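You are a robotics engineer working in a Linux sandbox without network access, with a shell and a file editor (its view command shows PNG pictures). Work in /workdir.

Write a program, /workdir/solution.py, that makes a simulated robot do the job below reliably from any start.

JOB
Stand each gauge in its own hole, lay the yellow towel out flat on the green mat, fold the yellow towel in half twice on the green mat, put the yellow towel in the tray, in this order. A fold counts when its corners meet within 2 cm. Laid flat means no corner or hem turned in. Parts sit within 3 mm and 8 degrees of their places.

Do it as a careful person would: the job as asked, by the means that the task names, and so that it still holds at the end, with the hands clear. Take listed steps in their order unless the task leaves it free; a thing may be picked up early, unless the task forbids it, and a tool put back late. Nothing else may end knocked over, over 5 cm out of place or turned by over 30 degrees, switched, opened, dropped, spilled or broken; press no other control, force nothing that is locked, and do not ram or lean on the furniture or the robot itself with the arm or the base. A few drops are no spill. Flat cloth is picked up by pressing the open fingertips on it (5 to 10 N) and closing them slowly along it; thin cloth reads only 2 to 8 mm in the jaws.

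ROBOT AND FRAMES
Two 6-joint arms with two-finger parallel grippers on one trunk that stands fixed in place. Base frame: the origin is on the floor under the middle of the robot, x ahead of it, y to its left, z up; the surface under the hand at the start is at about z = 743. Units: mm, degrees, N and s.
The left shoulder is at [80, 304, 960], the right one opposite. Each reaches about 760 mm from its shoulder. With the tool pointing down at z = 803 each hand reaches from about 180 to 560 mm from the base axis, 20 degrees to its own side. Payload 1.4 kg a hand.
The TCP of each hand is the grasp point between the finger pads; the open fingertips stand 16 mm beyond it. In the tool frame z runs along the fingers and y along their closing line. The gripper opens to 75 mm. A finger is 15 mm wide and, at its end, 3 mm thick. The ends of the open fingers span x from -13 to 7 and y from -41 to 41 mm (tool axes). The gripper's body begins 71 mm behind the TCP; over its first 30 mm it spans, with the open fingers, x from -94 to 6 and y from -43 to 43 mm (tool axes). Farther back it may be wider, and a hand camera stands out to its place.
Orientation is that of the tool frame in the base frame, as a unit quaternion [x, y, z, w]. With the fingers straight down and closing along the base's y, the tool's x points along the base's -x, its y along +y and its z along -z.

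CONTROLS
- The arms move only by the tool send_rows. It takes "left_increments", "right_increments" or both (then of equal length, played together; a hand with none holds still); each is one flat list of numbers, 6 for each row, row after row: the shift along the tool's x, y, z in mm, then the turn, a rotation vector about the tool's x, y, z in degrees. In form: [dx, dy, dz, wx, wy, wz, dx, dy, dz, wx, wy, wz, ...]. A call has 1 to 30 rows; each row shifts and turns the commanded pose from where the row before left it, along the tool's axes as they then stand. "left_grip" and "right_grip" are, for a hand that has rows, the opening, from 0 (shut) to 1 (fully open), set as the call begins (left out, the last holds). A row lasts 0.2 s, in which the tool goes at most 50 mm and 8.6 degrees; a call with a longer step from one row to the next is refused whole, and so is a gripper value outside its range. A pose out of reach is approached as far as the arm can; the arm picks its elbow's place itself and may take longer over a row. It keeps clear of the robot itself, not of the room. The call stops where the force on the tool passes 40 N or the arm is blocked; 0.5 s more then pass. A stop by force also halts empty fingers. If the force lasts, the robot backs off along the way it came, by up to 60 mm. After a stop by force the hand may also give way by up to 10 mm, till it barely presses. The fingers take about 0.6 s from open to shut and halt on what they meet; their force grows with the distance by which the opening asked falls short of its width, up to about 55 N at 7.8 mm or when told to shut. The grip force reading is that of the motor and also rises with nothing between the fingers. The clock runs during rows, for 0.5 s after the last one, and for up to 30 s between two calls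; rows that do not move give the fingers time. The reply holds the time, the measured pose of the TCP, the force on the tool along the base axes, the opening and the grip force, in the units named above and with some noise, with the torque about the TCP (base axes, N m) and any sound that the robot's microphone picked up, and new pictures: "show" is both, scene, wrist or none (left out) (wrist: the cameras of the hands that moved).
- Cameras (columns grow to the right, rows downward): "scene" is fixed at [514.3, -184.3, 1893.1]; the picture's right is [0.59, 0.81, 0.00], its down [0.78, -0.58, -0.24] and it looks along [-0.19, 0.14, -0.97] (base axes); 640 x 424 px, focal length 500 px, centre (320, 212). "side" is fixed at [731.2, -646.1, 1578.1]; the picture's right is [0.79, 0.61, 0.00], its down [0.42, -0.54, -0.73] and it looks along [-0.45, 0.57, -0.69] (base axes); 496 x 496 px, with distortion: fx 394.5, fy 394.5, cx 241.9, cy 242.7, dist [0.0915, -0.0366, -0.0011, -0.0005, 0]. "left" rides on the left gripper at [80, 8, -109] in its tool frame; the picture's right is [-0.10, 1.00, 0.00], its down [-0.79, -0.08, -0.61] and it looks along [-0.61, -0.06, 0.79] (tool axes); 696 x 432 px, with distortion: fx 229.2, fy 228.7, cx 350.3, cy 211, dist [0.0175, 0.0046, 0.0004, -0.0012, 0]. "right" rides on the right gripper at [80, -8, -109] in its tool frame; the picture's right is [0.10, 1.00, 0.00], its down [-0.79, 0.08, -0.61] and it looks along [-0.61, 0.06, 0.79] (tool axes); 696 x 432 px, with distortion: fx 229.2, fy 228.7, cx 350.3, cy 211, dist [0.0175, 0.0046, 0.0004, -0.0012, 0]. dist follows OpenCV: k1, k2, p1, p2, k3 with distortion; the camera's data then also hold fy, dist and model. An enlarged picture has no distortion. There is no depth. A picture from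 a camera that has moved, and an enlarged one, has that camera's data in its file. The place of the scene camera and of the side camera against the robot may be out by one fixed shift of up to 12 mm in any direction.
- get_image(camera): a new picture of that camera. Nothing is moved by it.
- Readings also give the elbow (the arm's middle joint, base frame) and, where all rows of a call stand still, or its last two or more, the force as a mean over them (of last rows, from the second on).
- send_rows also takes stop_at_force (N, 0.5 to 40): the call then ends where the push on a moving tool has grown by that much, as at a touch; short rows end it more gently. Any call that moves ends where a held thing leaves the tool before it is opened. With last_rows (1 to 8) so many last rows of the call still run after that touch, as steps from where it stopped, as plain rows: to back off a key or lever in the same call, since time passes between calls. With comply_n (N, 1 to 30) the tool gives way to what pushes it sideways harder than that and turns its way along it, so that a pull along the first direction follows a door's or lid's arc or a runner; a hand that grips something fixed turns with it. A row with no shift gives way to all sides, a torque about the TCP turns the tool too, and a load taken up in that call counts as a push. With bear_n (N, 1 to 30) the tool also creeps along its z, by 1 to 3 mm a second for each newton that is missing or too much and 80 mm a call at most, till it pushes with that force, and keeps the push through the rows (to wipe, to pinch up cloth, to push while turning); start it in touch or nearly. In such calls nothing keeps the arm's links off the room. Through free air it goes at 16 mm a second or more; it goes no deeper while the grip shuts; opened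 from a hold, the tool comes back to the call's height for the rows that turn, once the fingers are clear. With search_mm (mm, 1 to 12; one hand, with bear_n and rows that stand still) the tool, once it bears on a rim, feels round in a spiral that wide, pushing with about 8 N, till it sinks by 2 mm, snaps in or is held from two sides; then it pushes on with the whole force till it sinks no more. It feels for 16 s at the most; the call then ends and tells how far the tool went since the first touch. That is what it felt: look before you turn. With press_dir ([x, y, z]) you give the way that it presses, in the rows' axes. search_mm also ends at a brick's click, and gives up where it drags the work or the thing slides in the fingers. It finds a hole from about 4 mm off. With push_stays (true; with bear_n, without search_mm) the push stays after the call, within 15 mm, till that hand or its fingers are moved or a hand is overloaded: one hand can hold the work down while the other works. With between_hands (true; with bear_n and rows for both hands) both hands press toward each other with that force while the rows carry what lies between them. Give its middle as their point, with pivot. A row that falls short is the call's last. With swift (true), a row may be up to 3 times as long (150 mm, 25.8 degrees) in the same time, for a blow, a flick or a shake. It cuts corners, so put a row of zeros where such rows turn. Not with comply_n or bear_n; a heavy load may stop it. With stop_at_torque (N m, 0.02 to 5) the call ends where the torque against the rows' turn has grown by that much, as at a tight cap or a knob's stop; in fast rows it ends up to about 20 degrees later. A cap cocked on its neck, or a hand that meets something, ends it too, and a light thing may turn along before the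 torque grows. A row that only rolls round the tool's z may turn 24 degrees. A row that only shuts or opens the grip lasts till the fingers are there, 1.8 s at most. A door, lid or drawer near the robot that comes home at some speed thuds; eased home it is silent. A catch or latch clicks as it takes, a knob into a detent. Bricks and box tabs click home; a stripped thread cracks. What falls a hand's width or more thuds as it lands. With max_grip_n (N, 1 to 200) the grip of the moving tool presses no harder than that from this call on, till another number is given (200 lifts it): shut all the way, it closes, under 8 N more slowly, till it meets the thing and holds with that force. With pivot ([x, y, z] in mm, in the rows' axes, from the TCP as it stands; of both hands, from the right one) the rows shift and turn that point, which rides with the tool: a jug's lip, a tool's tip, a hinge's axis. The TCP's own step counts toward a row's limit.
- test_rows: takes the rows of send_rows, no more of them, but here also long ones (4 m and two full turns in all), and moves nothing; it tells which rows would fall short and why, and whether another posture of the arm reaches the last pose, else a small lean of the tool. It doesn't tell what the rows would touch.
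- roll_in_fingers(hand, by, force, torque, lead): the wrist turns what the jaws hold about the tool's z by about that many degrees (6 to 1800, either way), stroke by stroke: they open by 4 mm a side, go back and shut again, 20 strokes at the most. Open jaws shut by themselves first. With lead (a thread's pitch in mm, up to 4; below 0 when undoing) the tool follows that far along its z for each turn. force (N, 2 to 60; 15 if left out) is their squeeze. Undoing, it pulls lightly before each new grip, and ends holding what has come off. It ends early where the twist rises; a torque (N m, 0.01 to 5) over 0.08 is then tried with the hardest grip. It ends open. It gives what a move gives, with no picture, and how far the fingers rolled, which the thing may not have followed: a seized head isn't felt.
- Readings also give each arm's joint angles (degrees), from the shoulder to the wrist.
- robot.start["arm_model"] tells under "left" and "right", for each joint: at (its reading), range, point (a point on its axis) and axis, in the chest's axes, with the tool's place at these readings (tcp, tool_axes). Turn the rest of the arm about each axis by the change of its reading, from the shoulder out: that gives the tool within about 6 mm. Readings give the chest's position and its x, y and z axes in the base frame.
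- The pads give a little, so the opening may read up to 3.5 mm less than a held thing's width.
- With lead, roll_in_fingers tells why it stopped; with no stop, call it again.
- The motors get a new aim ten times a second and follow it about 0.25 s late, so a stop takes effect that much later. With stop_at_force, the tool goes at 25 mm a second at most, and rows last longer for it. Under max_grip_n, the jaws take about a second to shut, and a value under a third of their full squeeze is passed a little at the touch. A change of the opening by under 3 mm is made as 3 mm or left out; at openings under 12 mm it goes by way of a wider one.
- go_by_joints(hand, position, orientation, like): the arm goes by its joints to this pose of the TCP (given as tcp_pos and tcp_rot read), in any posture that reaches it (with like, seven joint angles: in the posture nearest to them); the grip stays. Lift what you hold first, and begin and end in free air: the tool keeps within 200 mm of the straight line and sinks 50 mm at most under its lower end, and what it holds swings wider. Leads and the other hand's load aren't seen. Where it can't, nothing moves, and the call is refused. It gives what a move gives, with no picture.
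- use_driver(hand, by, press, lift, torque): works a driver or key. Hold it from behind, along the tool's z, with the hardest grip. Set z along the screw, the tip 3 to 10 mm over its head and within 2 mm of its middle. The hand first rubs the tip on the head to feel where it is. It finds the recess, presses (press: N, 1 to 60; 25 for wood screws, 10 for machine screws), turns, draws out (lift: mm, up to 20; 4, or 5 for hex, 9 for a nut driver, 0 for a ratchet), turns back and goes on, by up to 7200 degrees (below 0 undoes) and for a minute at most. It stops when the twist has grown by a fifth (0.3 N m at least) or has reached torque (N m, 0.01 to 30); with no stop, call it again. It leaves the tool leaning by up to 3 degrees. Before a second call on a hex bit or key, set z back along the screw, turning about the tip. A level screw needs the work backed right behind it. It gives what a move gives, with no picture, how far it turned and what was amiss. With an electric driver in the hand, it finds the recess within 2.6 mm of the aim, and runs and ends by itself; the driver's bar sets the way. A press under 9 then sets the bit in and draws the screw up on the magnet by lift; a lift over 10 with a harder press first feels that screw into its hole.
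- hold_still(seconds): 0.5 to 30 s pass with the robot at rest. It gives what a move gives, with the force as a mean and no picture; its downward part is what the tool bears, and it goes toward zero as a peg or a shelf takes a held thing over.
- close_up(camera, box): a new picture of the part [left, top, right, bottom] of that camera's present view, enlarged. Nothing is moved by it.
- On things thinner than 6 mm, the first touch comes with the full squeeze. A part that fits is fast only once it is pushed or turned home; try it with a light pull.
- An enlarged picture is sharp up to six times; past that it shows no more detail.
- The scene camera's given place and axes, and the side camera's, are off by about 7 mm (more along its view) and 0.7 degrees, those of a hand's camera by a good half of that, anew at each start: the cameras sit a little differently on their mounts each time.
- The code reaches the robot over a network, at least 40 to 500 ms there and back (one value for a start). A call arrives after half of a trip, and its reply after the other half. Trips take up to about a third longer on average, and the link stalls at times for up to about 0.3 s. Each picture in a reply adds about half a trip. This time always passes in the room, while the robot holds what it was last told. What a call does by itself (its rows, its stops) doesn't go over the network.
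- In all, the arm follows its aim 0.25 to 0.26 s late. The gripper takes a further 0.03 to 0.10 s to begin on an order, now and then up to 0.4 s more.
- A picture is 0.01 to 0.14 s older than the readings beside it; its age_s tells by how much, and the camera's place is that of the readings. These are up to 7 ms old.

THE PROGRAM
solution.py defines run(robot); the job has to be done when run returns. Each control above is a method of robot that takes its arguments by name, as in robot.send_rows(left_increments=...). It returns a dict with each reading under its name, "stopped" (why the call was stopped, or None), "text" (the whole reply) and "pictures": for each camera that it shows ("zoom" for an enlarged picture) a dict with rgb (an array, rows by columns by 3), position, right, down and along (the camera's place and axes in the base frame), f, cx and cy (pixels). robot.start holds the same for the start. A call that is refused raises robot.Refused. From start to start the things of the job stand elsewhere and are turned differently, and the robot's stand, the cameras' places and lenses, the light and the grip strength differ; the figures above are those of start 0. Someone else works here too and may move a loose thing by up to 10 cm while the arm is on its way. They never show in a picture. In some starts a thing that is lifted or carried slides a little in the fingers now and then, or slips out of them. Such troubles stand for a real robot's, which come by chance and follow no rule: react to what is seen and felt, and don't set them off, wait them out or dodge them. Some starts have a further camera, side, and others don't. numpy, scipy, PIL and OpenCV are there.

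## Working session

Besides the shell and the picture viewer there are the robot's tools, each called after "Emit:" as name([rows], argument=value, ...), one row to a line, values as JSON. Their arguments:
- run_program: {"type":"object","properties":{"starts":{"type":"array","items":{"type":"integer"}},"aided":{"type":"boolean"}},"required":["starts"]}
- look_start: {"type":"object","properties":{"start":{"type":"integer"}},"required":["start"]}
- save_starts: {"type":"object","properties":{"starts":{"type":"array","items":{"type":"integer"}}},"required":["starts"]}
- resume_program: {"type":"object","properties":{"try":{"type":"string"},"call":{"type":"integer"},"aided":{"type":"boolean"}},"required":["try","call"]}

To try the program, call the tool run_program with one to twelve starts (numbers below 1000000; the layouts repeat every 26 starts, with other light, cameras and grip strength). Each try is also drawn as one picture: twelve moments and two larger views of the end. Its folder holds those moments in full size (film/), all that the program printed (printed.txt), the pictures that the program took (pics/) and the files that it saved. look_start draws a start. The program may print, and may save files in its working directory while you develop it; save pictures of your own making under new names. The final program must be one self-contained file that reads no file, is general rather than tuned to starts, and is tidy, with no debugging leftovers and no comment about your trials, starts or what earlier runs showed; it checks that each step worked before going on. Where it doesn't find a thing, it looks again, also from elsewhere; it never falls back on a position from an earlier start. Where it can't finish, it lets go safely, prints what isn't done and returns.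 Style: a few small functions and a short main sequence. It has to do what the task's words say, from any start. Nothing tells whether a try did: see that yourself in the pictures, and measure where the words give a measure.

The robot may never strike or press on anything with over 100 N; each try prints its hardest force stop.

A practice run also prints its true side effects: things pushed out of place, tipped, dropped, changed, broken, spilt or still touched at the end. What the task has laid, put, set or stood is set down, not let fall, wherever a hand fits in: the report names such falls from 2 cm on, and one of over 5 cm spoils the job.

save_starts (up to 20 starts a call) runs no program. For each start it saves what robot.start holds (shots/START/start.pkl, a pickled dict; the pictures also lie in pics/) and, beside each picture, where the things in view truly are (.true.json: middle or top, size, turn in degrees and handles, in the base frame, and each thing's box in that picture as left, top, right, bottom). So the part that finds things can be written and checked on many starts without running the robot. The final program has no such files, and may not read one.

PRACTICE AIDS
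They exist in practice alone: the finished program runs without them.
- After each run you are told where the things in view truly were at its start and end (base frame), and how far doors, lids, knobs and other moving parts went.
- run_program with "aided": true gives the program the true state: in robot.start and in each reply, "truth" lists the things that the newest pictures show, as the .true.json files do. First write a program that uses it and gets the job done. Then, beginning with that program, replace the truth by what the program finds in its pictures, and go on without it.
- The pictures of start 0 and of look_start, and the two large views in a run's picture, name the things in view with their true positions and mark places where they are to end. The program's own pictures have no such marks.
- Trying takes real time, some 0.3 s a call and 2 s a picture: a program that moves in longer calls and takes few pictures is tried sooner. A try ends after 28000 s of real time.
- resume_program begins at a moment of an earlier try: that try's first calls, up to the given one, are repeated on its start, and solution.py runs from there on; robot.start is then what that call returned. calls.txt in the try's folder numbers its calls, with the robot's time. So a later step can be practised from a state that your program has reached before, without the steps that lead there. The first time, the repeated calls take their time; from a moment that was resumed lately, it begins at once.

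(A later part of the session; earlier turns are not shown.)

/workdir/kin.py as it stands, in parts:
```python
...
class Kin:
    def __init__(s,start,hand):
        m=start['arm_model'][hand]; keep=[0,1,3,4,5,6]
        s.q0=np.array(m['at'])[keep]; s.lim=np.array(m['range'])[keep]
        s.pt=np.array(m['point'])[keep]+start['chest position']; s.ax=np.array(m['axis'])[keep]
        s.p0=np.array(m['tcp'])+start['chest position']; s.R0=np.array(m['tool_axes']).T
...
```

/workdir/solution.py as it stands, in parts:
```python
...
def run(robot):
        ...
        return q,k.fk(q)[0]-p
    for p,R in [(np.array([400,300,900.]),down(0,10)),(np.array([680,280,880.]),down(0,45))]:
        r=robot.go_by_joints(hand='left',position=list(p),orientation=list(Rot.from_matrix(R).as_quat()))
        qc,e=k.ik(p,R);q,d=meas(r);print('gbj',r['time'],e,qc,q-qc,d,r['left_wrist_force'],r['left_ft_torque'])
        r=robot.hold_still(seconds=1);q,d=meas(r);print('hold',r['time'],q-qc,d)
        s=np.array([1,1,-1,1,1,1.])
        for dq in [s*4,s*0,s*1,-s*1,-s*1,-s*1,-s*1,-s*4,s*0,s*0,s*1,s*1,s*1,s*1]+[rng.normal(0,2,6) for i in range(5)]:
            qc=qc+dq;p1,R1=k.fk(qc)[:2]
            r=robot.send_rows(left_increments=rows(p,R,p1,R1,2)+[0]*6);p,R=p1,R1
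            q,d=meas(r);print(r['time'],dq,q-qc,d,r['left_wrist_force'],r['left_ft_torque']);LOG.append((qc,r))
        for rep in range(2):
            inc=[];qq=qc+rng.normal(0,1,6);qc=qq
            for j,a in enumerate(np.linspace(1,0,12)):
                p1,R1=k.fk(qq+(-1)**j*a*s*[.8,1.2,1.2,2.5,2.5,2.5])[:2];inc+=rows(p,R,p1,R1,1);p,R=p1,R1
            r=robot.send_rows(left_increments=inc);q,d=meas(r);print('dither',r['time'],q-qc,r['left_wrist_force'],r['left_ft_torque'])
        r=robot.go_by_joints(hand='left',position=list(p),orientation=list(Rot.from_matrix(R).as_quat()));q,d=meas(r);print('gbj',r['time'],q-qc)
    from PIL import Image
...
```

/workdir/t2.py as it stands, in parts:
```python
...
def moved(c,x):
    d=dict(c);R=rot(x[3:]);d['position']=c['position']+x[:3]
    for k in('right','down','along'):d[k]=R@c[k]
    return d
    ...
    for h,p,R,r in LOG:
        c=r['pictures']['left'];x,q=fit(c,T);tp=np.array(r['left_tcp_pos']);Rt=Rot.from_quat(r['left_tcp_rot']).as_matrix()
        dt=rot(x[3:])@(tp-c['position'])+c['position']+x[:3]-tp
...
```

View /workdir/v/a.png

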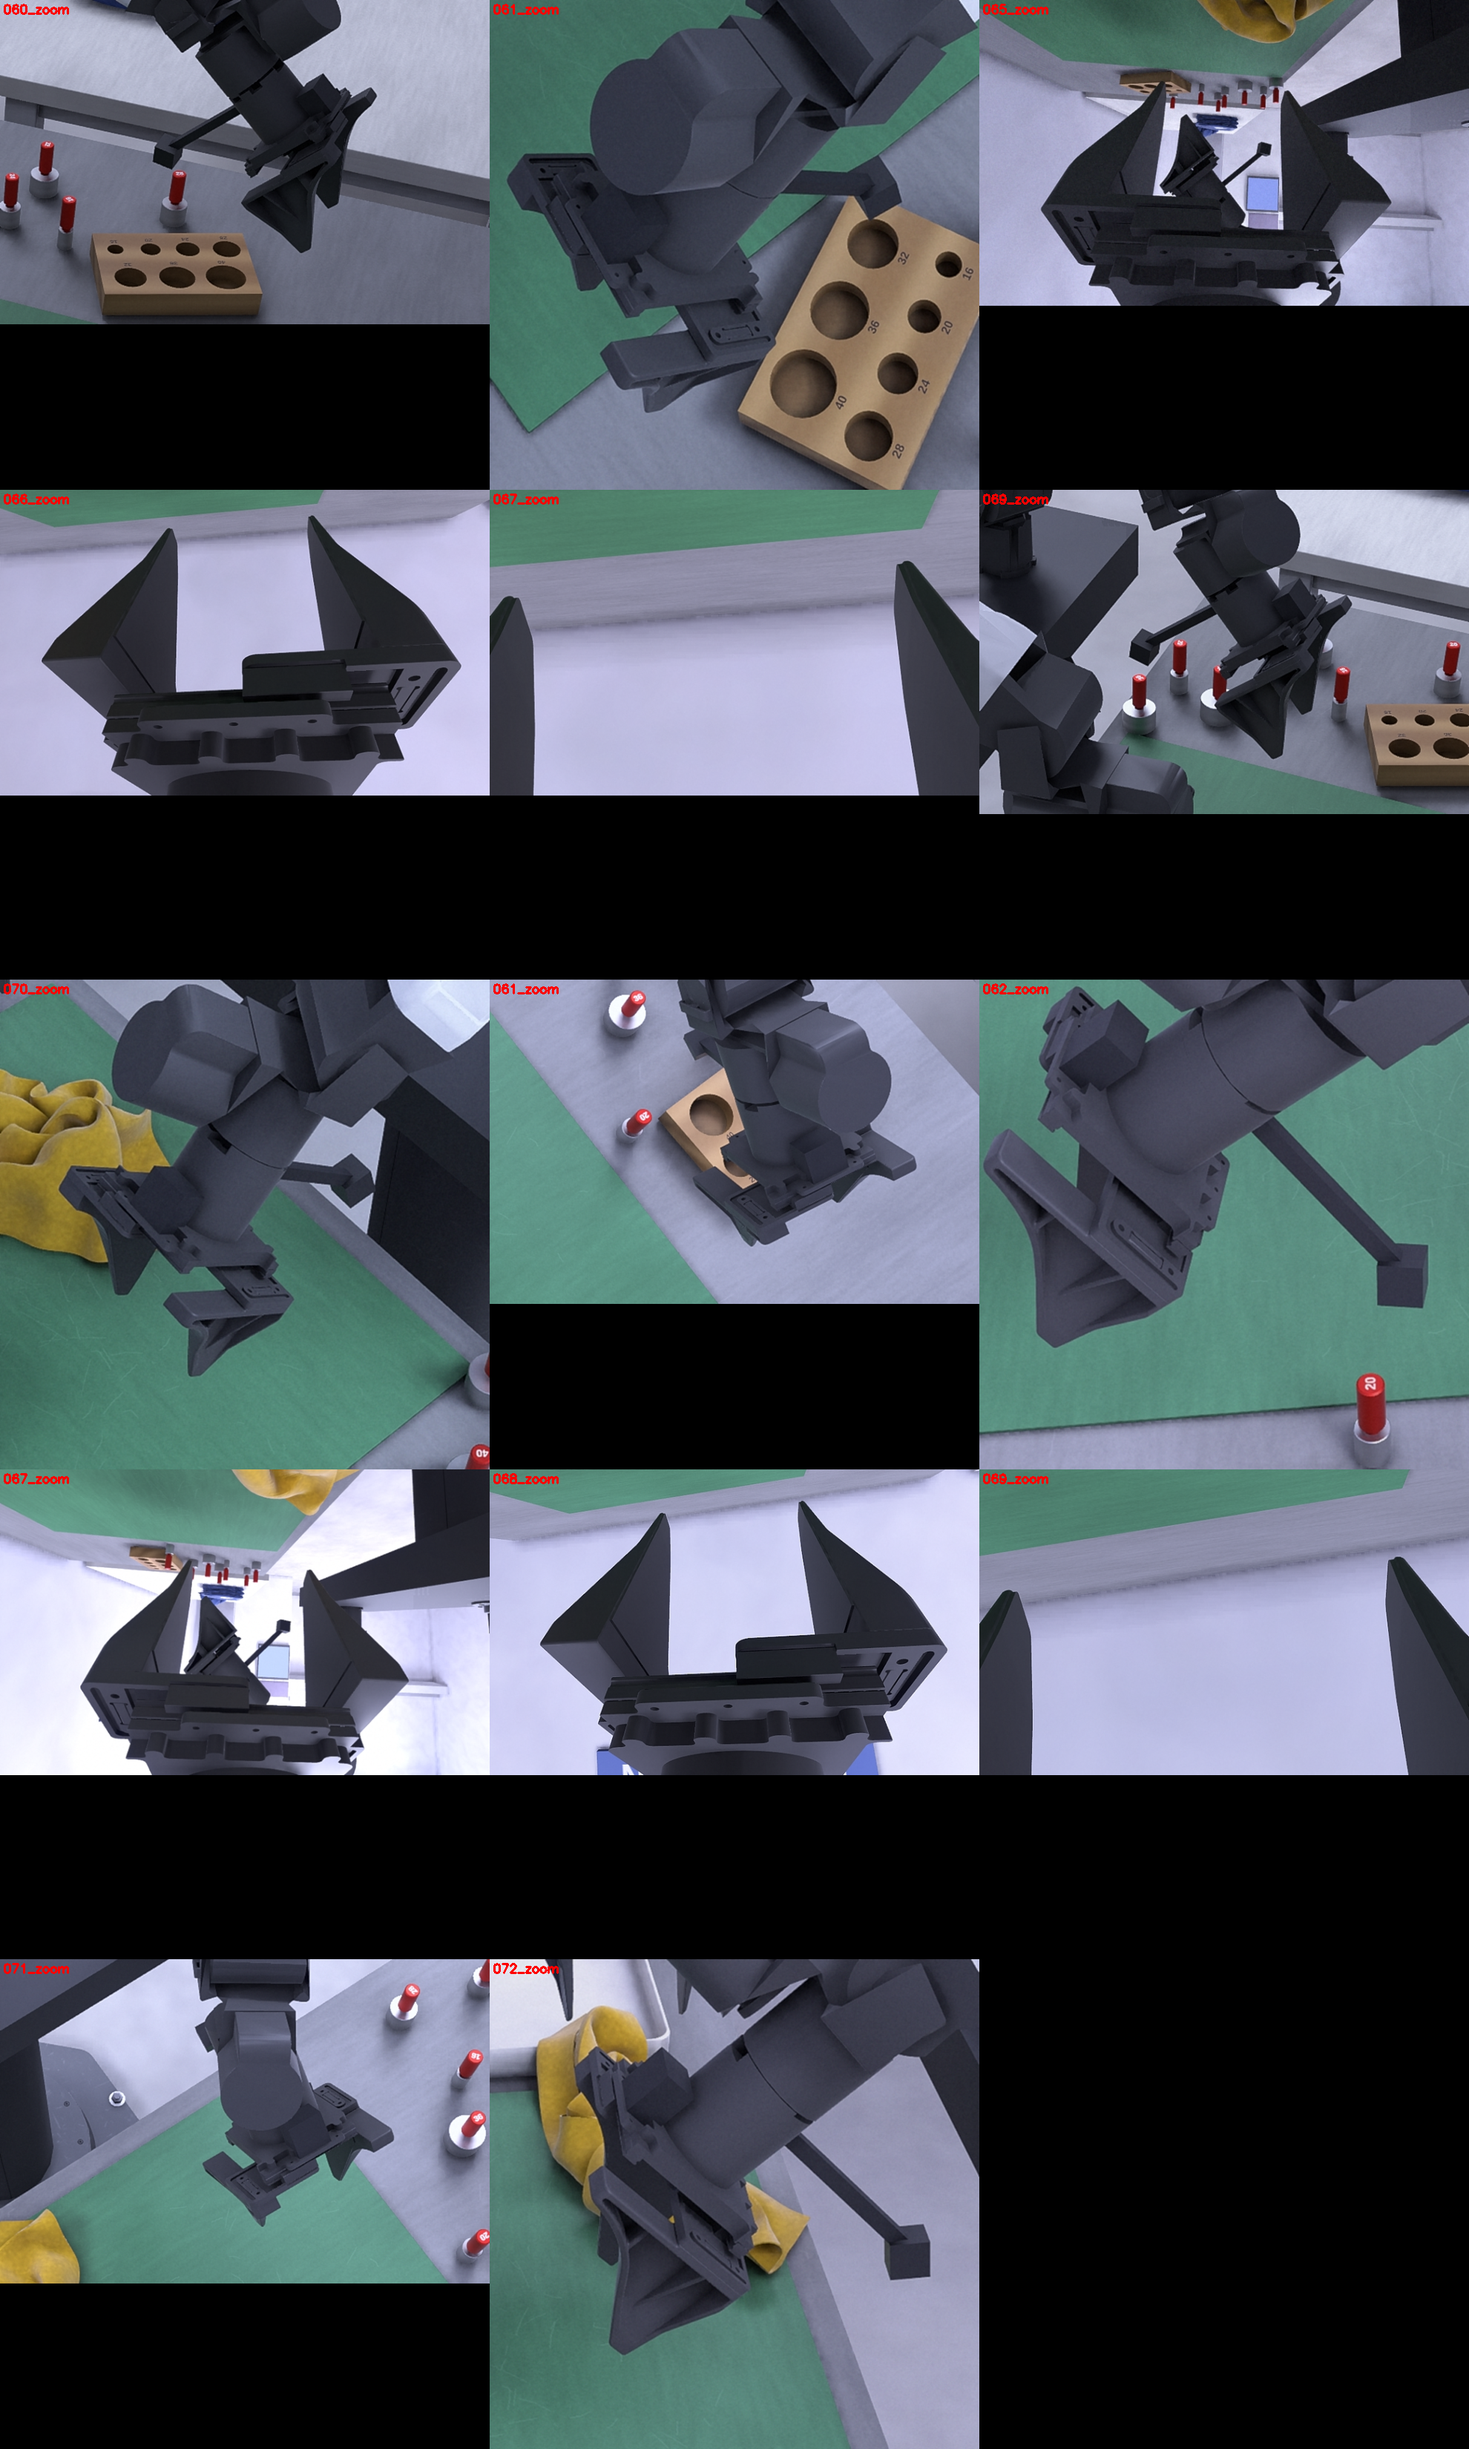

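```bash
mkdir -p /workdir/src; cd /workdir; cat > src/a_core.py <<'E'
import cv2
import numpy as np
from scipy import ndimage
from scipy.optimize import least_squares, linear_sum_assignment

TABLE_Z, MAT_Z, MAT_HALF = 740.0, 743.0, 260.0
UP = np.array([0.0, 0.0, 1.0])


class Failed(Exception):
    """A step could not be done."""


# ---------------------------------------------------------------- geometry

def rot(x=0.0, y=0.0, z=0.0):
    return cv2.Rodrigues(np.radians([x, y, z]).astype(float))[0]


def rotvec(R):
    """Rotation vector in degrees, exact for tiny turns too."""
    v = np.array([R[2, 1] - R[1, 2], R[0, 2] - R[2, 0], R[1, 0] - R[0, 1]]) / 2
    if np.trace(R) > 2.99:
        return np.degrees(v * (1 + v @ v / 6))
    return np.degrees(cv2.Rodrigues(R)[0].ravel())


def frame(p=(0, 0, 0), R=None):
    T = np.eye(4)
    T[:3, 3] = p
    T[:3, :3] = np.eye(3) if R is None else R
    return T


def twist(x):
    return frame(x[:3], rot(*x[3:6]))


def flat(x, y, yaw, z=0.0):
    return frame((x, y, z), rot(z=yaw))


def inv(T):
    return frame(-T[:3, :3].T @ T[:3, 3], T[:3, :3].T)


def apply(T, points):
    return np.asarray(points, float) @ T[:3, :3].T + T[:3, 3]


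def shifted(T, by):
    return frame(T[:3, 3] + by, T[:3, :3])


def blend(A, B, t):
    turn = rot(*(t * rotvec(A[:3, :3].T @ B[:3, :3])))
    return frame(A[:3, 3] + t * (B[:3, 3] - A[:3, 3]), A[:3, :3] @ turn)


def unit(v):
    return v / (np.linalg.norm(v, axis=-1, keepdims=True) + 1e-12)


def dist(a, b):
    return np.linalg.norm(np.subtract(a, b), axis=-1)


def heading(v):
    return np.degrees(np.arctan2(v[1], v[0]))


def toward(angle):
    return np.array([np.cos(np.radians(angle)), np.sin(np.radians(angle))])


def wrap(angle):
    return (angle + 180) % 360 - 180


def tool(p, yaw=0.0, tilt=0.0):
    """Tool pose with level jaws, the fingers leaning by tilt from straight down toward yaw."""
    return frame(p, rot(z=yaw) @ rot(y=-tilt) @ np.diag([-1.0, 1.0, -1.0]))


# ---------------------------------------------------------------- cameras

class View:
    """A picture with the pose of its camera."""

    def __init__(self, pic, correction=np.eye(4)):
        self.rgb = pic["rgb"]
        u, _, vt = np.linalg.svd(np.array([pic["right"], pic["down"], pic["along"]]).T)
        self.read = frame(pic["position"], u @ vt)
        self.pose = self.read @ correction
        self.f = pic["f"]
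        self.K = np.array([[self.f, 0, pic["cx"]], [0, pic.get("fy", self.f), pic["cy"]], [0, 0, 1.0]])
        self.dist = np.array(pic.get("dist", np.zeros(5)), float)

    @property
    def eye(self):
        return self.pose[:3, 3]

    def pixels(self, points, pose=None):
        p = apply(inv(self.pose if pose is None else pose), points)
        x, y = p[..., 0] / np.maximum(p[..., 2], 1), p[..., 1] / np.maximum(p[..., 2], 1)
        k1, k2, p1, p2, k3 = self.dist
        r = np.minimum(x * x + y * y, 6.0)
        g = 1 + r * (k1 + r * (k2 + r * k3))
        u, v = x * g + 2 * p1 * x * y + p2 * (r + 2 * x * x), y * g + p1 * (r + 2 * y * y) + 2 * p2 * x * y
        return np.stack([self.f * u + self.K[0, 2] - 0.5, self.K[1, 1] * v + self.K[1, 2] - 0.5], -1)

    def rays(self, pixels):
        """Unit rays in the camera's own axes."""
        n = cv2.undistortPoints(np.asarray(pixels, float).reshape(-1, 1, 2) + 0.5, self.K, self.dist).reshape(-1, 2)
        return unit(np.c_[n, np.ones(len(n))])

    def on_level(self, pixels, z):
        d = self.rays(pixels) @ self.pose[:3, :3].T
        return self.eye + d * ((z - self.eye[2]) / np.minimum(d[:, 2], -1e-3))[:, None]

    def shows(self, pixels, margin=0):
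        size = np.array(self.rgb.shape[1::-1])
        return ((pixels >= margin) & (pixels <= size - 1 - margin)).all(-1)

    def from_above(self, image, centre, half, z, step):
        """The image laid onto a level plane: columns along x, rows along y."""
        g = np.arange(-half, half, step)
        x, y = np.meshgrid(g + centre[0], g + centre[1])
        m = self.pixels(np.dstack([x, y, np.full_like(x, z)])).astype(np.float32)
        return cv2.remap(image, m[..., 0], m[..., 1], cv2.INTER_LINEAR)


def sample(image, pixels):
    return ndimage.map_coordinates(image, [pixels[..., 1], pixels[..., 0]], order=1, mode="nearest")


class Colours:
    """Masks of the things' colours in a picture."""

    def __init__(self, rgb, blur=0.8):
        r, g, b = cv2.GaussianBlur(rgb.astype(np.float32), (0, 0), blur).transpose(2, 0, 1)
        self.light = (r + g + b) / 3
        total = r + g + b + 15
        self.greenness, self.warmth = (g - (r + b) / 2) / total, (r - b) / total
        self.redness, self.yellowness = (r - g) / total, (g - b) / total
        self.green = (self.greenness > 0.04) & (self.redness < -0.04)
        self.red = (self.redness > 0.22) & (self.yellowness < 0.08)
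        self.yellow = (self.yellowness > 0.17) & (self.redness > 0)
        self.oak = (self.warmth > 0.06) & (self.yellowness > 0.015) & (self.redness > 0) & ~self.red & ~self.yellow


def blobs(mask, least):
    """The connected parts of a mask, the largest first."""
    _, labels, stats, _ = cv2.connectedComponentsWithStats(mask.astype(np.uint8))
    order = 1 + np.argsort(-stats[1:, cv2.CC_STAT_AREA])
    return [labels == i for i in order if stats[i, cv2.CC_STAT_AREA] >= least]


def outline(mask):
    contours, _ = cv2.findContours(mask.astype(np.uint8), cv2.RETR_EXTERNAL, cv2.CHAIN_APPROX_NONE)
    return max(contours, key=cv2.contourArea)[:, 0].astype(float)


def find_edges(field, pixels, normals, reach):
    """Where the field falls most steeply along each normal: the pixels, and by how much it falls."""
    s = np.arange(-reach - 1, reach + 1.01, 0.25)
    values = sample(field, pixels[:, None] + s[:, None] * normals[:, None])
    fall = values[:, :-8] - values[:, 8:]
    near = np.abs(np.arange(fall.shape[1]) - fall.argmax(1)[:, None]) < 7
    weight = np.clip(fall - 0.6 * fall.max(1, keepdims=True), 0, None) * near
    return pixels + normals * (weight @ s[4:-4] / (weight.sum(1) + 1e-9))[:, None], fall.max(1)


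# ---------------------------------------------------------------- arms

SHOULDER_OUT, UPPER_ARM, FOREARM, WRIST_DROP, ELBOW_STRAIGHT = 20.0, 264.0, 252.3, 74.0, 13.76
WRIST_IN_TOOL = np.array([-44.0, 0.0, -166.3])
JOINT_LOW = np.array([-140.0, -80.0, 20.0, -86.0, -86.0, -116.0])
JOINT_HIGH = np.array([140.0, 115.0, 170.0, 86.0, 86.0, 116.0])


class Arm:
    """Kinematics of one arm, and what is known of its errors."""

    def __init__(self, name, start):
        self.name = name
        points = np.add(start["arm_model"][name]["point"], start["chest position"])
        self.base = np.r_[points[0, :2], points[1, 2]]
        self.camera_error, self.tool_error = np.eye(4), np.eye(4)
        self.slack = np.zeros(6)
        self.read(start)

    def read(self, reply):
        x, y, z, w = unit(np.array(reply[self.name + "_tcp_rot"]))
        axis = np.array([x, y, z])
        turn = rot(*(unit(axis) * 2 * np.degrees(np.arctan2(np.linalg.norm(axis), w))))
        self.reading = frame(reply[self.name + "_tcp_pos"], turn)
        self.q = self.solve(self.reading)[0]
        self.width = reply[self.name + "_width"]

    @property
    def pose(self):
        return self.reading @ self.tool_error

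    @property
    def at(self):
        return self.pose[:3, 3]

    def forward(self, q):
        a, b, c = np.radians([q[1], q[1] + q[2] - ELBOW_STRAIGHT, q[1] + q[2] + q[3] - 180])
        out = SHOULDER_OUT + UPPER_ARM * np.sin(a) + FOREARM * np.sin(b) - WRIST_DROP * np.sin(c)
        up = UPPER_ARM * np.cos(a) + FOREARM * np.cos(b) - WRIST_DROP * np.cos(c)
        R = rot(z=q[0]) @ rot(y=np.degrees(c)) @ rot(x=q[4]) @ rot(z=q[5]) @ np.diag([-1.0, 1.0, -1.0])
        return frame(self.base + np.r_[out * toward(q[0]), up] - R @ WRIST_IN_TOOL, R)

    def solve(self, T):
        """Joint angles for a pose as the motors read it, and the degrees left to the nearest limit."""
        wrist = apply(T, WRIST_IN_TOOL) - self.base
        M = rot(z=-heading(wrist)) @ T[:3, :3] @ np.diag([-1.0, 1.0, -1.0])
        pitch = np.arctan2(M[0, 2], M[2, 2])
        out = np.hypot(*wrist[:2]) - SHOULDER_OUT + WRIST_DROP * np.sin(pitch)
        up = wrist[2] + WRIST_DROP * np.cos(pitch)
        cosine = (out ** 2 + up ** 2 - UPPER_ARM ** 2 - FOREARM ** 2) / (2 * UPPER_ARM * FOREARM)
        bend = np.arccos(np.clip(cosine, -1, 1))
        lift = np.arctan2(out, up) - np.arctan2(FOREARM * np.sin(bend), UPPER_ARM + FOREARM * np.cos(bend))
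        q = np.degrees([0, lift, bend, pitch - lift - bend, -np.arcsin(np.clip(M[1, 2], -1, 1)),
                        np.arctan2(M[1, 0], M[1, 1])])
        q += [heading(wrist), 0, ELBOW_STRAIGHT, 180 - ELBOW_STRAIGHT, 0, 0]
        return q, min((q - JOINT_LOW).min(), (JOINT_HIGH - q).min()) - 100 * max(cosine - 1, 0)

    def joints(self, T):
        return self.solve(T @ inv(self.tool_error))[0]

    def margin(self, *poses):
        return min(self.solve(T @ inv(self.tool_error))[1] for T in poses)

    def bearing(self, p):
        return heading(np.subtract(p[:2], self.base[:2]))

    def dead_band(self, q):
        """Degrees by which each joint trails its aim."""
        out = dist(apply(self.forward(q), WRIST_IN_TOOL)[:2], self.base[:2]) / 500
        return np.array([0.33, 0.45 + 1.3 * out, 0.8 + 0.45 * out, 1.3, 0.9, 0.75])

    def aims(self, path):
        """Joint aims that make the joints follow the path in spite of their friction."""
        aims, slack, last = [], self.slack, self.q
        for q in [self.q] + list(path):
            slack = np.clip(slack + (q - last) / 0.12, -1, 1)
            aims.append(q + slack * self.dead_band(q))
            last = q
        return np.array(aims), slack


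def steps_between(A, B, mm, degrees):
    return max(dist(A[:3, 3], B[:3, 3]) / mm, np.linalg.norm(rotvec(A[:3, :3].T @ B[:3, :3])) / degrees)


def row(A, B):
    step = inv(A) @ B
    return [float(v) for v in np.r_[step[:3, 3], rotvec(step[:3, :3])]]


class Rig:
    """The robot: two arms, their cameras and the scene camera."""

    def __init__(self, robot):
        self.robot = robot
        self.left, self.right = self.arms = [Arm(name, robot.start) for name in ("left", "right")]
        self.errors = {"scene": np.eye(4), "side": np.eye(4)}
        self.plain = {name: View(pic) for name, pic in robot.start["pictures"].items()}
        self.mat = None

    def call(self, control, **arguments):
        reply = getattr(self.robot, control)(**arguments)
        for arm in self.arms:
            arm.read(reply)
        return reply

    def look(self, camera, around=None, margin=8):
        """A picture; with points given, enlarged to the part that shows them."""
        arm = {a.name: a for a in self.arms}.get(camera)
        error = arm.camera_error if arm else self.errors[camera]
        if around is not None:
            plain = self.plain[camera]
            pixels = plain.pixels(around, (arm.reading @ arm.mount if arm else plain.read) @ error)
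            size = np.array(plain.rgb.shape[1::-1])
            middle = np.clip((pixels.min(0) + pixels.max(0)) / 2, 0, size)
            half = np.maximum((pixels.max(0) - pixels.min(0)) / 2 + margin, size / 12)
            box = np.r_[np.maximum(middle - half, 0), np.minimum(middle + half, size)]
            reply = self.robot.close_up(camera=camera, box=[int(v) for v in box])
            return View(reply["pictures"]["zoom"], error)
        return View(self.robot.get_image(camera=camera)["pictures"][camera], error)

    def play(self, paths, grips=None, rest=2, **options):
        """Runs joint paths of equal length, one point a row. Returns why the robot stopped, or None."""
        aims = {arm: arm.aims(path) for arm, path in paths.items()}
        rows = {arm: [] for arm in paths}
        for k in range(len(next(iter(paths.values())))):
            ends = {arm: (arm.forward(q[k]), arm.forward(q[k + 1])) for arm, (q, _) in aims.items()}
            n = 1 + int(max(steps_between(A, B, 49, 8.4) for A, B in ends.values()))
            for arm, (A, B) in ends.items():
                rows[arm] += [row(blend(A, B, i / n), blend(A, B, (i + 1) / n)) for i in range(n)]
        for arm in paths:
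            rows[arm] += [[0.0] * 6] * rest
            arm.slack = aims[arm][1]
        for arm, width in (grips or {}).items():
            options[arm.name + "_grip"] = float(np.clip(width / 75, 0, 1))
        for k in range(0, len(next(iter(rows.values()))), 30):
            part = {arm.name + "_increments": sum(r[k:k + 30], []) for arm, r in rows.items()}
            stopped = self.call("send_rows", **part, **options)["stopped"]
            if stopped:
                for arm in paths:
                    arm.slack = np.zeros(6)
                return stopped
        return None

    def move(self, routes, speed=200.0, **options):
        """Takes each hand straight from pose to pose of its route, all in step."""
        paths, last = {arm: [] for arm in routes}, {arm: arm.pose for arm in routes}
        for k in range(len(next(iter(routes.values())))):
            n = 1 + int(max(steps_between(last[arm], r[k], speed / 5, speed / 28) for arm, r in routes.items()))
            for arm, route in routes.items():
                paths[arm] += [arm.joints(blend(last[arm], route[k], (i + 1) / n)) for i in range(n)]
                last[arm] = route[k]
        return self.play(paths, **options)

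    def settle(self, goals, within=1.5, tries=3):
        """Takes out what is left of the hands' errors after a move."""
        for _ in range(tries):
            off = {arm: [T] for arm, T in goals.items() if steps_between(arm.pose, T, within, within * 0.7) > 1}
            if not off or self.move(off, 60, rest=1):
                return

    def grip(self, widths, rows=4, **options):
        still = {arm.name + "_increments": [0.0] * 6 * rows for arm in widths}
        grips = {arm.name + "_grip": float(np.clip(w / 75, 0, 1)) for arm, w in widths.items()}
        return self.call("send_rows", **still, **grips, **options)
E
cat > t3.py <<'E'
exec(open('src/a_core.py').read())
import pickle,time
for st in range(4):
  s=pickle.load(open(f'shots/{st}/start.pkl','rb'))
  for h in('left','right'):
    a=Arm(h,s);print(a.base,np.round(a.q,1),s[h+'_joint angles'],np.abs(a.forward(a.q)-a.reading).max(), np.round(inv(a.reading)@View(s['pictures'][h]).read,3)[:3].ravel())
t=time.time()
for i in range(1000):a.solve(a.reading)
print(time.time()-t)
E
python3 t3.py
```

```text
[ 59.8 300.1 959.9] [ 10.5   9.9  95.4  74.3   0.7 -11.5] [-10.5, 9.8, 0.0, 95.4, 74.2, 90.7, -11.5] 1.1368683772161603e-13 [-9.90000e-02 -7.88000e-01 -6.08000e-01  7.95940e+01  9.95000e-01
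 -7.80000e-02 -6.00000e-02  8.49800e+00  0.00000e+00 -6.11000e-01
  7.92000e-01 -1.09861e+02]
[  59.8 -299.9  959.9] [ 50.7  29.1  68.9  81.   -0.2 -49.4] [50.7, 29.1, 0.0, 69.0, 80.9, 90.2, 49.3] 1.1368683772161603e-13 [ 9.80000e-02 -7.88000e-01 -6.08000e-01  7.97850e+01  9.95000e-01
  7.70000e-02  6.10000e-02 -7.55000e+00 -1.00000e-03 -6.11000e-01
  7.92000e-01 -1.08616e+02]
[ 60.  300.  959.8] [-14.7  11.   93.9  74.1   0.1  14.3] [14.7, 11.1, 0.0, 93.8, 74.1, 90.1, 14.2] 1.1368683772161603e-13 [-9.90000e-02 -7.87000e-01 -6.08000e-01  7.88010e+01  9.95000e-01
 -7.90000e-02 -6.00000e-02  8.14300e+00 -1.00000e-03 -6.11000e-01
  7.91000e-01 -1.10053e+02]
[  60.  -300.   959.8] [ 43.   14.2  89.8  75.2  -1.2 -42. ] [42.9, 14.2, 0.0, 89.9, 75.1, 91.1, 42.1] 1.1368683772161603e-13 [ 9.80000e-02 -7.87000e-01 -6.09000e-01  7.97420e+01  9.95000e-01
  7.60000e-02  6.10000e-02 -7.85200e+00 -2.00000e-03 -6.12000e-01
  7.91000e-01 -1.08794e+02]
[ 60.2 299.9 959.8] [-12.7  18.   85.1  76.    0.1  12.2] [12.7, 18.1, 0.0, 85.0, 76.0, 90.1, 12.1] 2.842170943040401e-14 [-9.8000e-02 -7.8700e-01 -6.0900e-01  8.0726e+01  9.9500e-01 -7.8000e-02
 -6.0000e-02  7.0660e+00  0.0000e+00 -6.1200e-01  7.9100e-01 -1.1002e+02]
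[  60.2 -300.1  959.8] [ 45.1  17.8  85.1  76.1  -0.6 -43.9] [45.0, 17.9, 0.0, 85.1, 76.1, 90.6, 43.9] 8.526512829121202e-14 [ 9.70000e-02 -7.87000e-01 -6.09000e-01  8.03230e+01  9.95000e-01
  7.80000e-02  5.90000e-02 -7.84300e+00  1.00000e-03 -6.12000e-01
  7.91000e-01 -1.08562e+02]
[ 60.1 300.  960. ] [ 39.6   5.3  90.4  84.5   1.  -38.9] [-39.6, 5.5, 0.0, 90.3, 84.6, 90.8, -39.0] 1.1368683772161603e-13 [-9.80000e-02 -7.86000e-01 -6.10000e-01  8.12680e+01  9.95000e-01
 -7.60000e-02 -6.10000e-02  7.97400e+00  2.00000e-03 -6.13000e-01
  7.90000e-01 -1.10203e+02]
[  60.1 -300.   960. ] [ 33.5  19.5  83.1  76.9   0.2 -32.7] [33.4, 19.5, 0.0, 83.0, 76.9, 89.7, 32.7] 1.1368683772161603e-13 [ 9.70000e-02 -7.87000e-01 -6.09000e-01  8.03770e+01  9.95000e-01
  7.60000e-02  6.10000e-02 -8.20200e+00 -2.00000e-03 -6.12000e-01
  7.91000e-01 -1.08857e+02]
0.0366511344909668
```

```bash
cd /workdir; sed -i 's/^        self.read(start)$/        self.read(start)\n        self.mount = inv(self.reading) @ View(start["pictures"][name]).read/' src/a_core.py
cat > src/b_calib.py <<'E'


# ---------------------------------------------------------------- calibration

FINGERTIP = np.array([5.0, 39.0, 15.0])


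def mat_border(view):
    """Rays to the points where the mat's green meets the bare table."""
    c = Colours(view.rgb)
    parts = blobs(c.green, 400)
    if not parts:
        return np.zeros((0, 3))
    green = np.any(parts, axis=0)
    smooth = cv2.GaussianBlur(green.astype(np.float32), (0, 0), 2.5)
    points = np.argwhere(green & ~ndimage.binary_erosion(green))[::3, ::-1].astype(float)
    normals = -unit(np.stack([sample(g, points) for g in np.gradient(smooth)[::-1]], -1))
    points, _ = find_edges(c.greenness, points, normals, 2)
    beyond = points + 5 * normals
    bare = (sample(c.light, beyond) > 0.9 * sample(c.light, points - 5 * normals)) & (sample(c.warmth, beyond) < 0.04)
    return view.rays(points[bare & view.shows(beyond, 3)])


def border_errors(rays, camera, mat):
    """By what angle, in thousandths, each ray passes the edge of the mat nearest to it."""
    T = inv(flat(*mat)) @ camera
    eye, rays = T[:3, 3], rays @ T[:3, :3].T
    hits = eye + rays * ((MAT_Z - eye[2]) / np.minimum(rays[:, 2], -1e-3))[:, None]
    out = np.eye(3)[np.abs(hits[:, :2]).argmax(1)] * np.sign(hits)
    edge = out * MAT_HALF + np.where(out @ eye > MAT_HALF, TABLE_Z, MAT_Z)[:, None] * UP
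    return 1000 * (unit(np.cross(edge - eye, np.cross(UP, out))) * rays).sum(1)


def robust_fit(errors, x, scales):
    for scale in scales:
        x = least_squares(errors, x, loss="cauchy", f_scale=scale, max_nfev=15).x
    return x


def rough_mat(view):
    parts = blobs(Colours(view.rgb).green, 300)
    if not parts:
        raise Failed("the green mat is not in view")
    points = np.vstack([view.on_level(outline(part), MAT_Z)[:, :2] for part in parts])
    points = points[dist(points, np.median(points, axis=0)) < 3 * MAT_HALF]
    (x, y), _, angle = cv2.minAreaRect(points.astype(np.float32))
    return np.array([x, y, (angle + 45) % 90 - 45])


def fingertip_pixels(view, guess):
    """The topmost points of the two open fingers."""
    c = Colours(view.rgb)
    dark = (c.light < 95) & (c.greenness < 0.02) & (c.warmth < 0.05)
    size = view.f / 150
    found = []
    for u, v in guess:
        seed = int(v + 14 * size), int(u + np.sign(u - guess[:, 0].mean()) * 3 * size)
        labels, _ = ndimage.label(ndimage.binary_opening(dark, iterations=2))
        window = np.zeros_like(dark)
        window[:, max(int(u - 12 * size), 0):int(u + 12 * size)] = True
        points = np.argwhere((labels == labels[seed]) & window & dark)[:, ::-1]
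        if not labels[seed] or not len(points):
            return None
        top = points[:, 1].min()
        found.append([points[points[:, 1] < top + size, 0].mean(), top])
    return np.array(found)


def calibrate_fingers(rig, arm):
    """Finds how the camera truly sits on the hand, from where it sees the fingertips over the mat."""
    tips = FINGERTIP * [[1, 1, 1], [1, -1, 1]]
    held = arm.reading @ arm.mount @ arm.camera_error @ inv(arm.mount)
    view = rig.look(arm.name, apply(held, tips), margin=25)
    seen = fingertip_pixels(view, view.pixels(tips, arm.mount))
    if seen is None:
        return None

    def errors(x):
        return np.r_[(view.pixels(tips, arm.mount @ twist(x)) - seen).ravel(), x[:3] / 3, x[3:] / 0.3]

    fit = least_squares(errors, np.zeros(6))
    return arm.mount @ twist(fit.x) if fit.cost < 12 else None


def calibrate_hands(rig):
    """Finds the mat, and the true poses of the hands against their readings, from views of its edges."""
    mat = rough_mat(rig.plain["scene"])
    views, mounts = [], {}
    stations = ((300, 230, 1000, 10, -5), (400, 210, 960, -35, 15), (340, 200, 990, -85, -10), (290, 170, 940, -20, 0))
    for x, y, z, yaw, tilt in stations:
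        poses = {arm: tool((x, mat[1] + side * y, z), side * yaw, tilt) for arm, side in zip(rig.arms, (1, -1))}
        rig.move({arm: [T] for arm, T in poses.items()}, 240, rest=3, grips=dict.fromkeys(rig.arms, 75))
        for k, arm in enumerate(rig.arms):
            view = rig.look(arm.name)
            views.append((k, view.read, mat_border(view)))
            if mounts.get(arm) is None and yaw < -30:
                mounts[arm] = calibrate_fingers(rig, arm)

    def camera_error(arm, x):
        return inv(arm.mount) @ twist(x) @ arm.mount

    def errors(x):
        each = [border_errors(rays, read @ camera_error(rig.arms[k], x[6 * k:]), x[12:]) for k, read, rays in views]
        return np.r_[np.concatenate(each), x[:12] / 10]

    x = robust_fit(errors, np.r_[np.zeros(12), mat], (100, 25, 6))
    if np.median(np.abs(errors(x))) > 8:
        raise Failed("the hand cameras do not agree on the mat")
    rig.mat = x[12:]
    for k, arm in enumerate(rig.arms):
        arm.camera_error = camera_error(arm, x[6 * k:])
        arm.tool_error = arm.mount @ arm.camera_error @ inv(arm.mount if mounts[arm] is None else mounts[arm])
    DEBUG('calib', np.round(x, 1), np.median(np.abs(errors(x))), [None if m is None else np.round((inv(a.mount) @ m)[:3, 3], 1) for a, m in mounts.items()])


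def calibrate_fixed(rig, camera):
    view = rig.look(camera)
    rays = mat_border(view)

    def errors(x):
        return np.r_[border_errors(rays, view.read @ twist(x), rig.mat), x[:3] / 4, x[3:] / 0.3]

    x = robust_fit(errors, np.zeros(6), (40, 10, 2))
    rig.errors[camera] = twist(x)
    DEBUG(camera, np.round(x, 1), np.median(np.abs(errors(x))), len(rays))
E
cat > src/dev.py <<'E'


import pickle, time
np.set_printoptions(precision=1, suppress=True, linewidth=200)
LOG = []
NOW = {}
def DEBUG(*a):
    print('[%s]' % NOW.get('t'), *[round(float(x), 2) if isinstance(x, (float, np.floating)) else x for x in a], flush=True)
class Spy:
    def __init__(s, robot):
        s.r = robot; s.start = robot.start; s.Refused = robot.Refused; s.n = 0; s.t0 = time.time()
        NOW['truth'] = {t['name']: t for t in robot.start.get('truth') or []}
    def __getattr__(s, name):
        def f(**k):
            r = getattr(s.r, name)(**k); s.n += 1
            if 'time' in r: NOW['reply'] = r
            NOW['t'] = '%d %.0fs' % (s.n, NOW.get('reply', {}).get('time', 0))
            NOW['truth'].update({t['name']: t for t in r.get('truth') or []})
            if r.get('stopped'): DEBUG('STOPPED', r['stopped'])
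            for key in r:
                if 'sound' in key or 'heard' in key or 'short' in key: DEBUG('NOTE', key, r[key])
            return r
        return f
def KEEP(tag, *things):
    LOG.append((tag, NOW.get('t'), things, dict(NOW.get('truth', {}))))
def DUMP():
    def plain(o):
        if isinstance(o, View):
            d = dict(o.__dict__); d['rgb'] = cv2.imencode('.jpg', o.rgb, [cv2.IMWRITE_JPEG_QUALITY, 97, cv2.IMWRITE_JPEG_SAMPLING_FACTOR, cv2.IMWRITE_JPEG_SAMPLING_FACTOR_444])[1]; d['_view'] = 1; return d
        if isinstance(o, (tuple, list)): return [plain(x) for x in o]
        return o
    pickle.dump(plain(LOG), open('log.pkl', 'wb'))
def LOAD(run):
    def back(o):
        if isinstance(o, dict) and '_view' in o:
            v = View.__new__(View); v.__dict__.update(o); v.rgb = cv2.imdecode(o['rgb'], 1); return v
        if isinstance(o, list): return [back(x) for x in o]
        return o
    return back(pickle.load(open(run + '/log.pkl', 'rb')))
def run(robot):
    spy = Spy(robot)
    try: main(spy)
    finally:
        DUMP(); print('real', round(time.time() - spy.t0), 'cpu', round(time.process_time()))
E
cat > src/x1.py <<'E'


def main(robot):
    rig = Rig(robot)
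    calibrate_hands(rig)
    T = NOW['truth']
    DEBUG('mat err', rig.mat - np.r_[T['green mat']['top'][:2], 0])
    L, R = rig.arms
    for a in rig.arms:
        held = a.reading @ a.mount @ a.camera_error @ inv(a.mount)
        KEEP('tips', a.name, a.mount, rig.look(a.name, apply(held, FINGERTIP * [[1, 1, 1], [1, -1, 1]]), margin=25))
    rig.move({L: [tool((200, 520, 1000), 50, 0)], R: [tool((200, -520, 1000), -50, 0)]}, 240)
    calibrate_fixed(rig, 'scene')
    KEEP('scene', rig.look('scene'))
    if 'side' in rig.plain: calibrate_fixed(rig, 'side')
    sq = lambda c, h, z: np.array([[c[0] + i * h, c[1] + j * h, z] for i in (-1, 1) for j in (-1, 1)])
    KEEP('scenezoom', rig.look('scene', sq((450, rig.mat[1] + 420), 240, 770)))
    for P in (tool((270, rig.mat[1] + 420, 1040), 0, -5), tool((430, rig.mat[1] + 420, 980), 0, 5)):
        rig.move({L: [P]}); DEBUG('err', L.at - P[:3, 3], rotvec(L.pose[:3, :3] @ P[:3, :3].T))
        rig.settle({L: P}); DEBUG('err', L.at - P[:3, 3], rotvec(L.pose[:3, :3] @ P[:3, :3].T))
        v = rig.look('left'); KEEP('survey', v)
        for n, t in T.items():
            if 'gauge' in n and v.shows(v.pixels(np.array(t['centre'])), 20):
                KEEP('gauge', n, rig.look('left', np.array([t['centre']])))
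    KEEP('block', rig.look('left', sq(T['oak block']['centre'], 80, 770)))
E
cat > build.sh <<'E'
#!/bin/bash
cd /workdir/src; cat "$@" > ../solution.py; python3 -m py_compile ../solution.py
E
chmod +x build.sh; ./build.sh a_core.py b_calib.py dev.py x1.py
```

```text
(no output)
```

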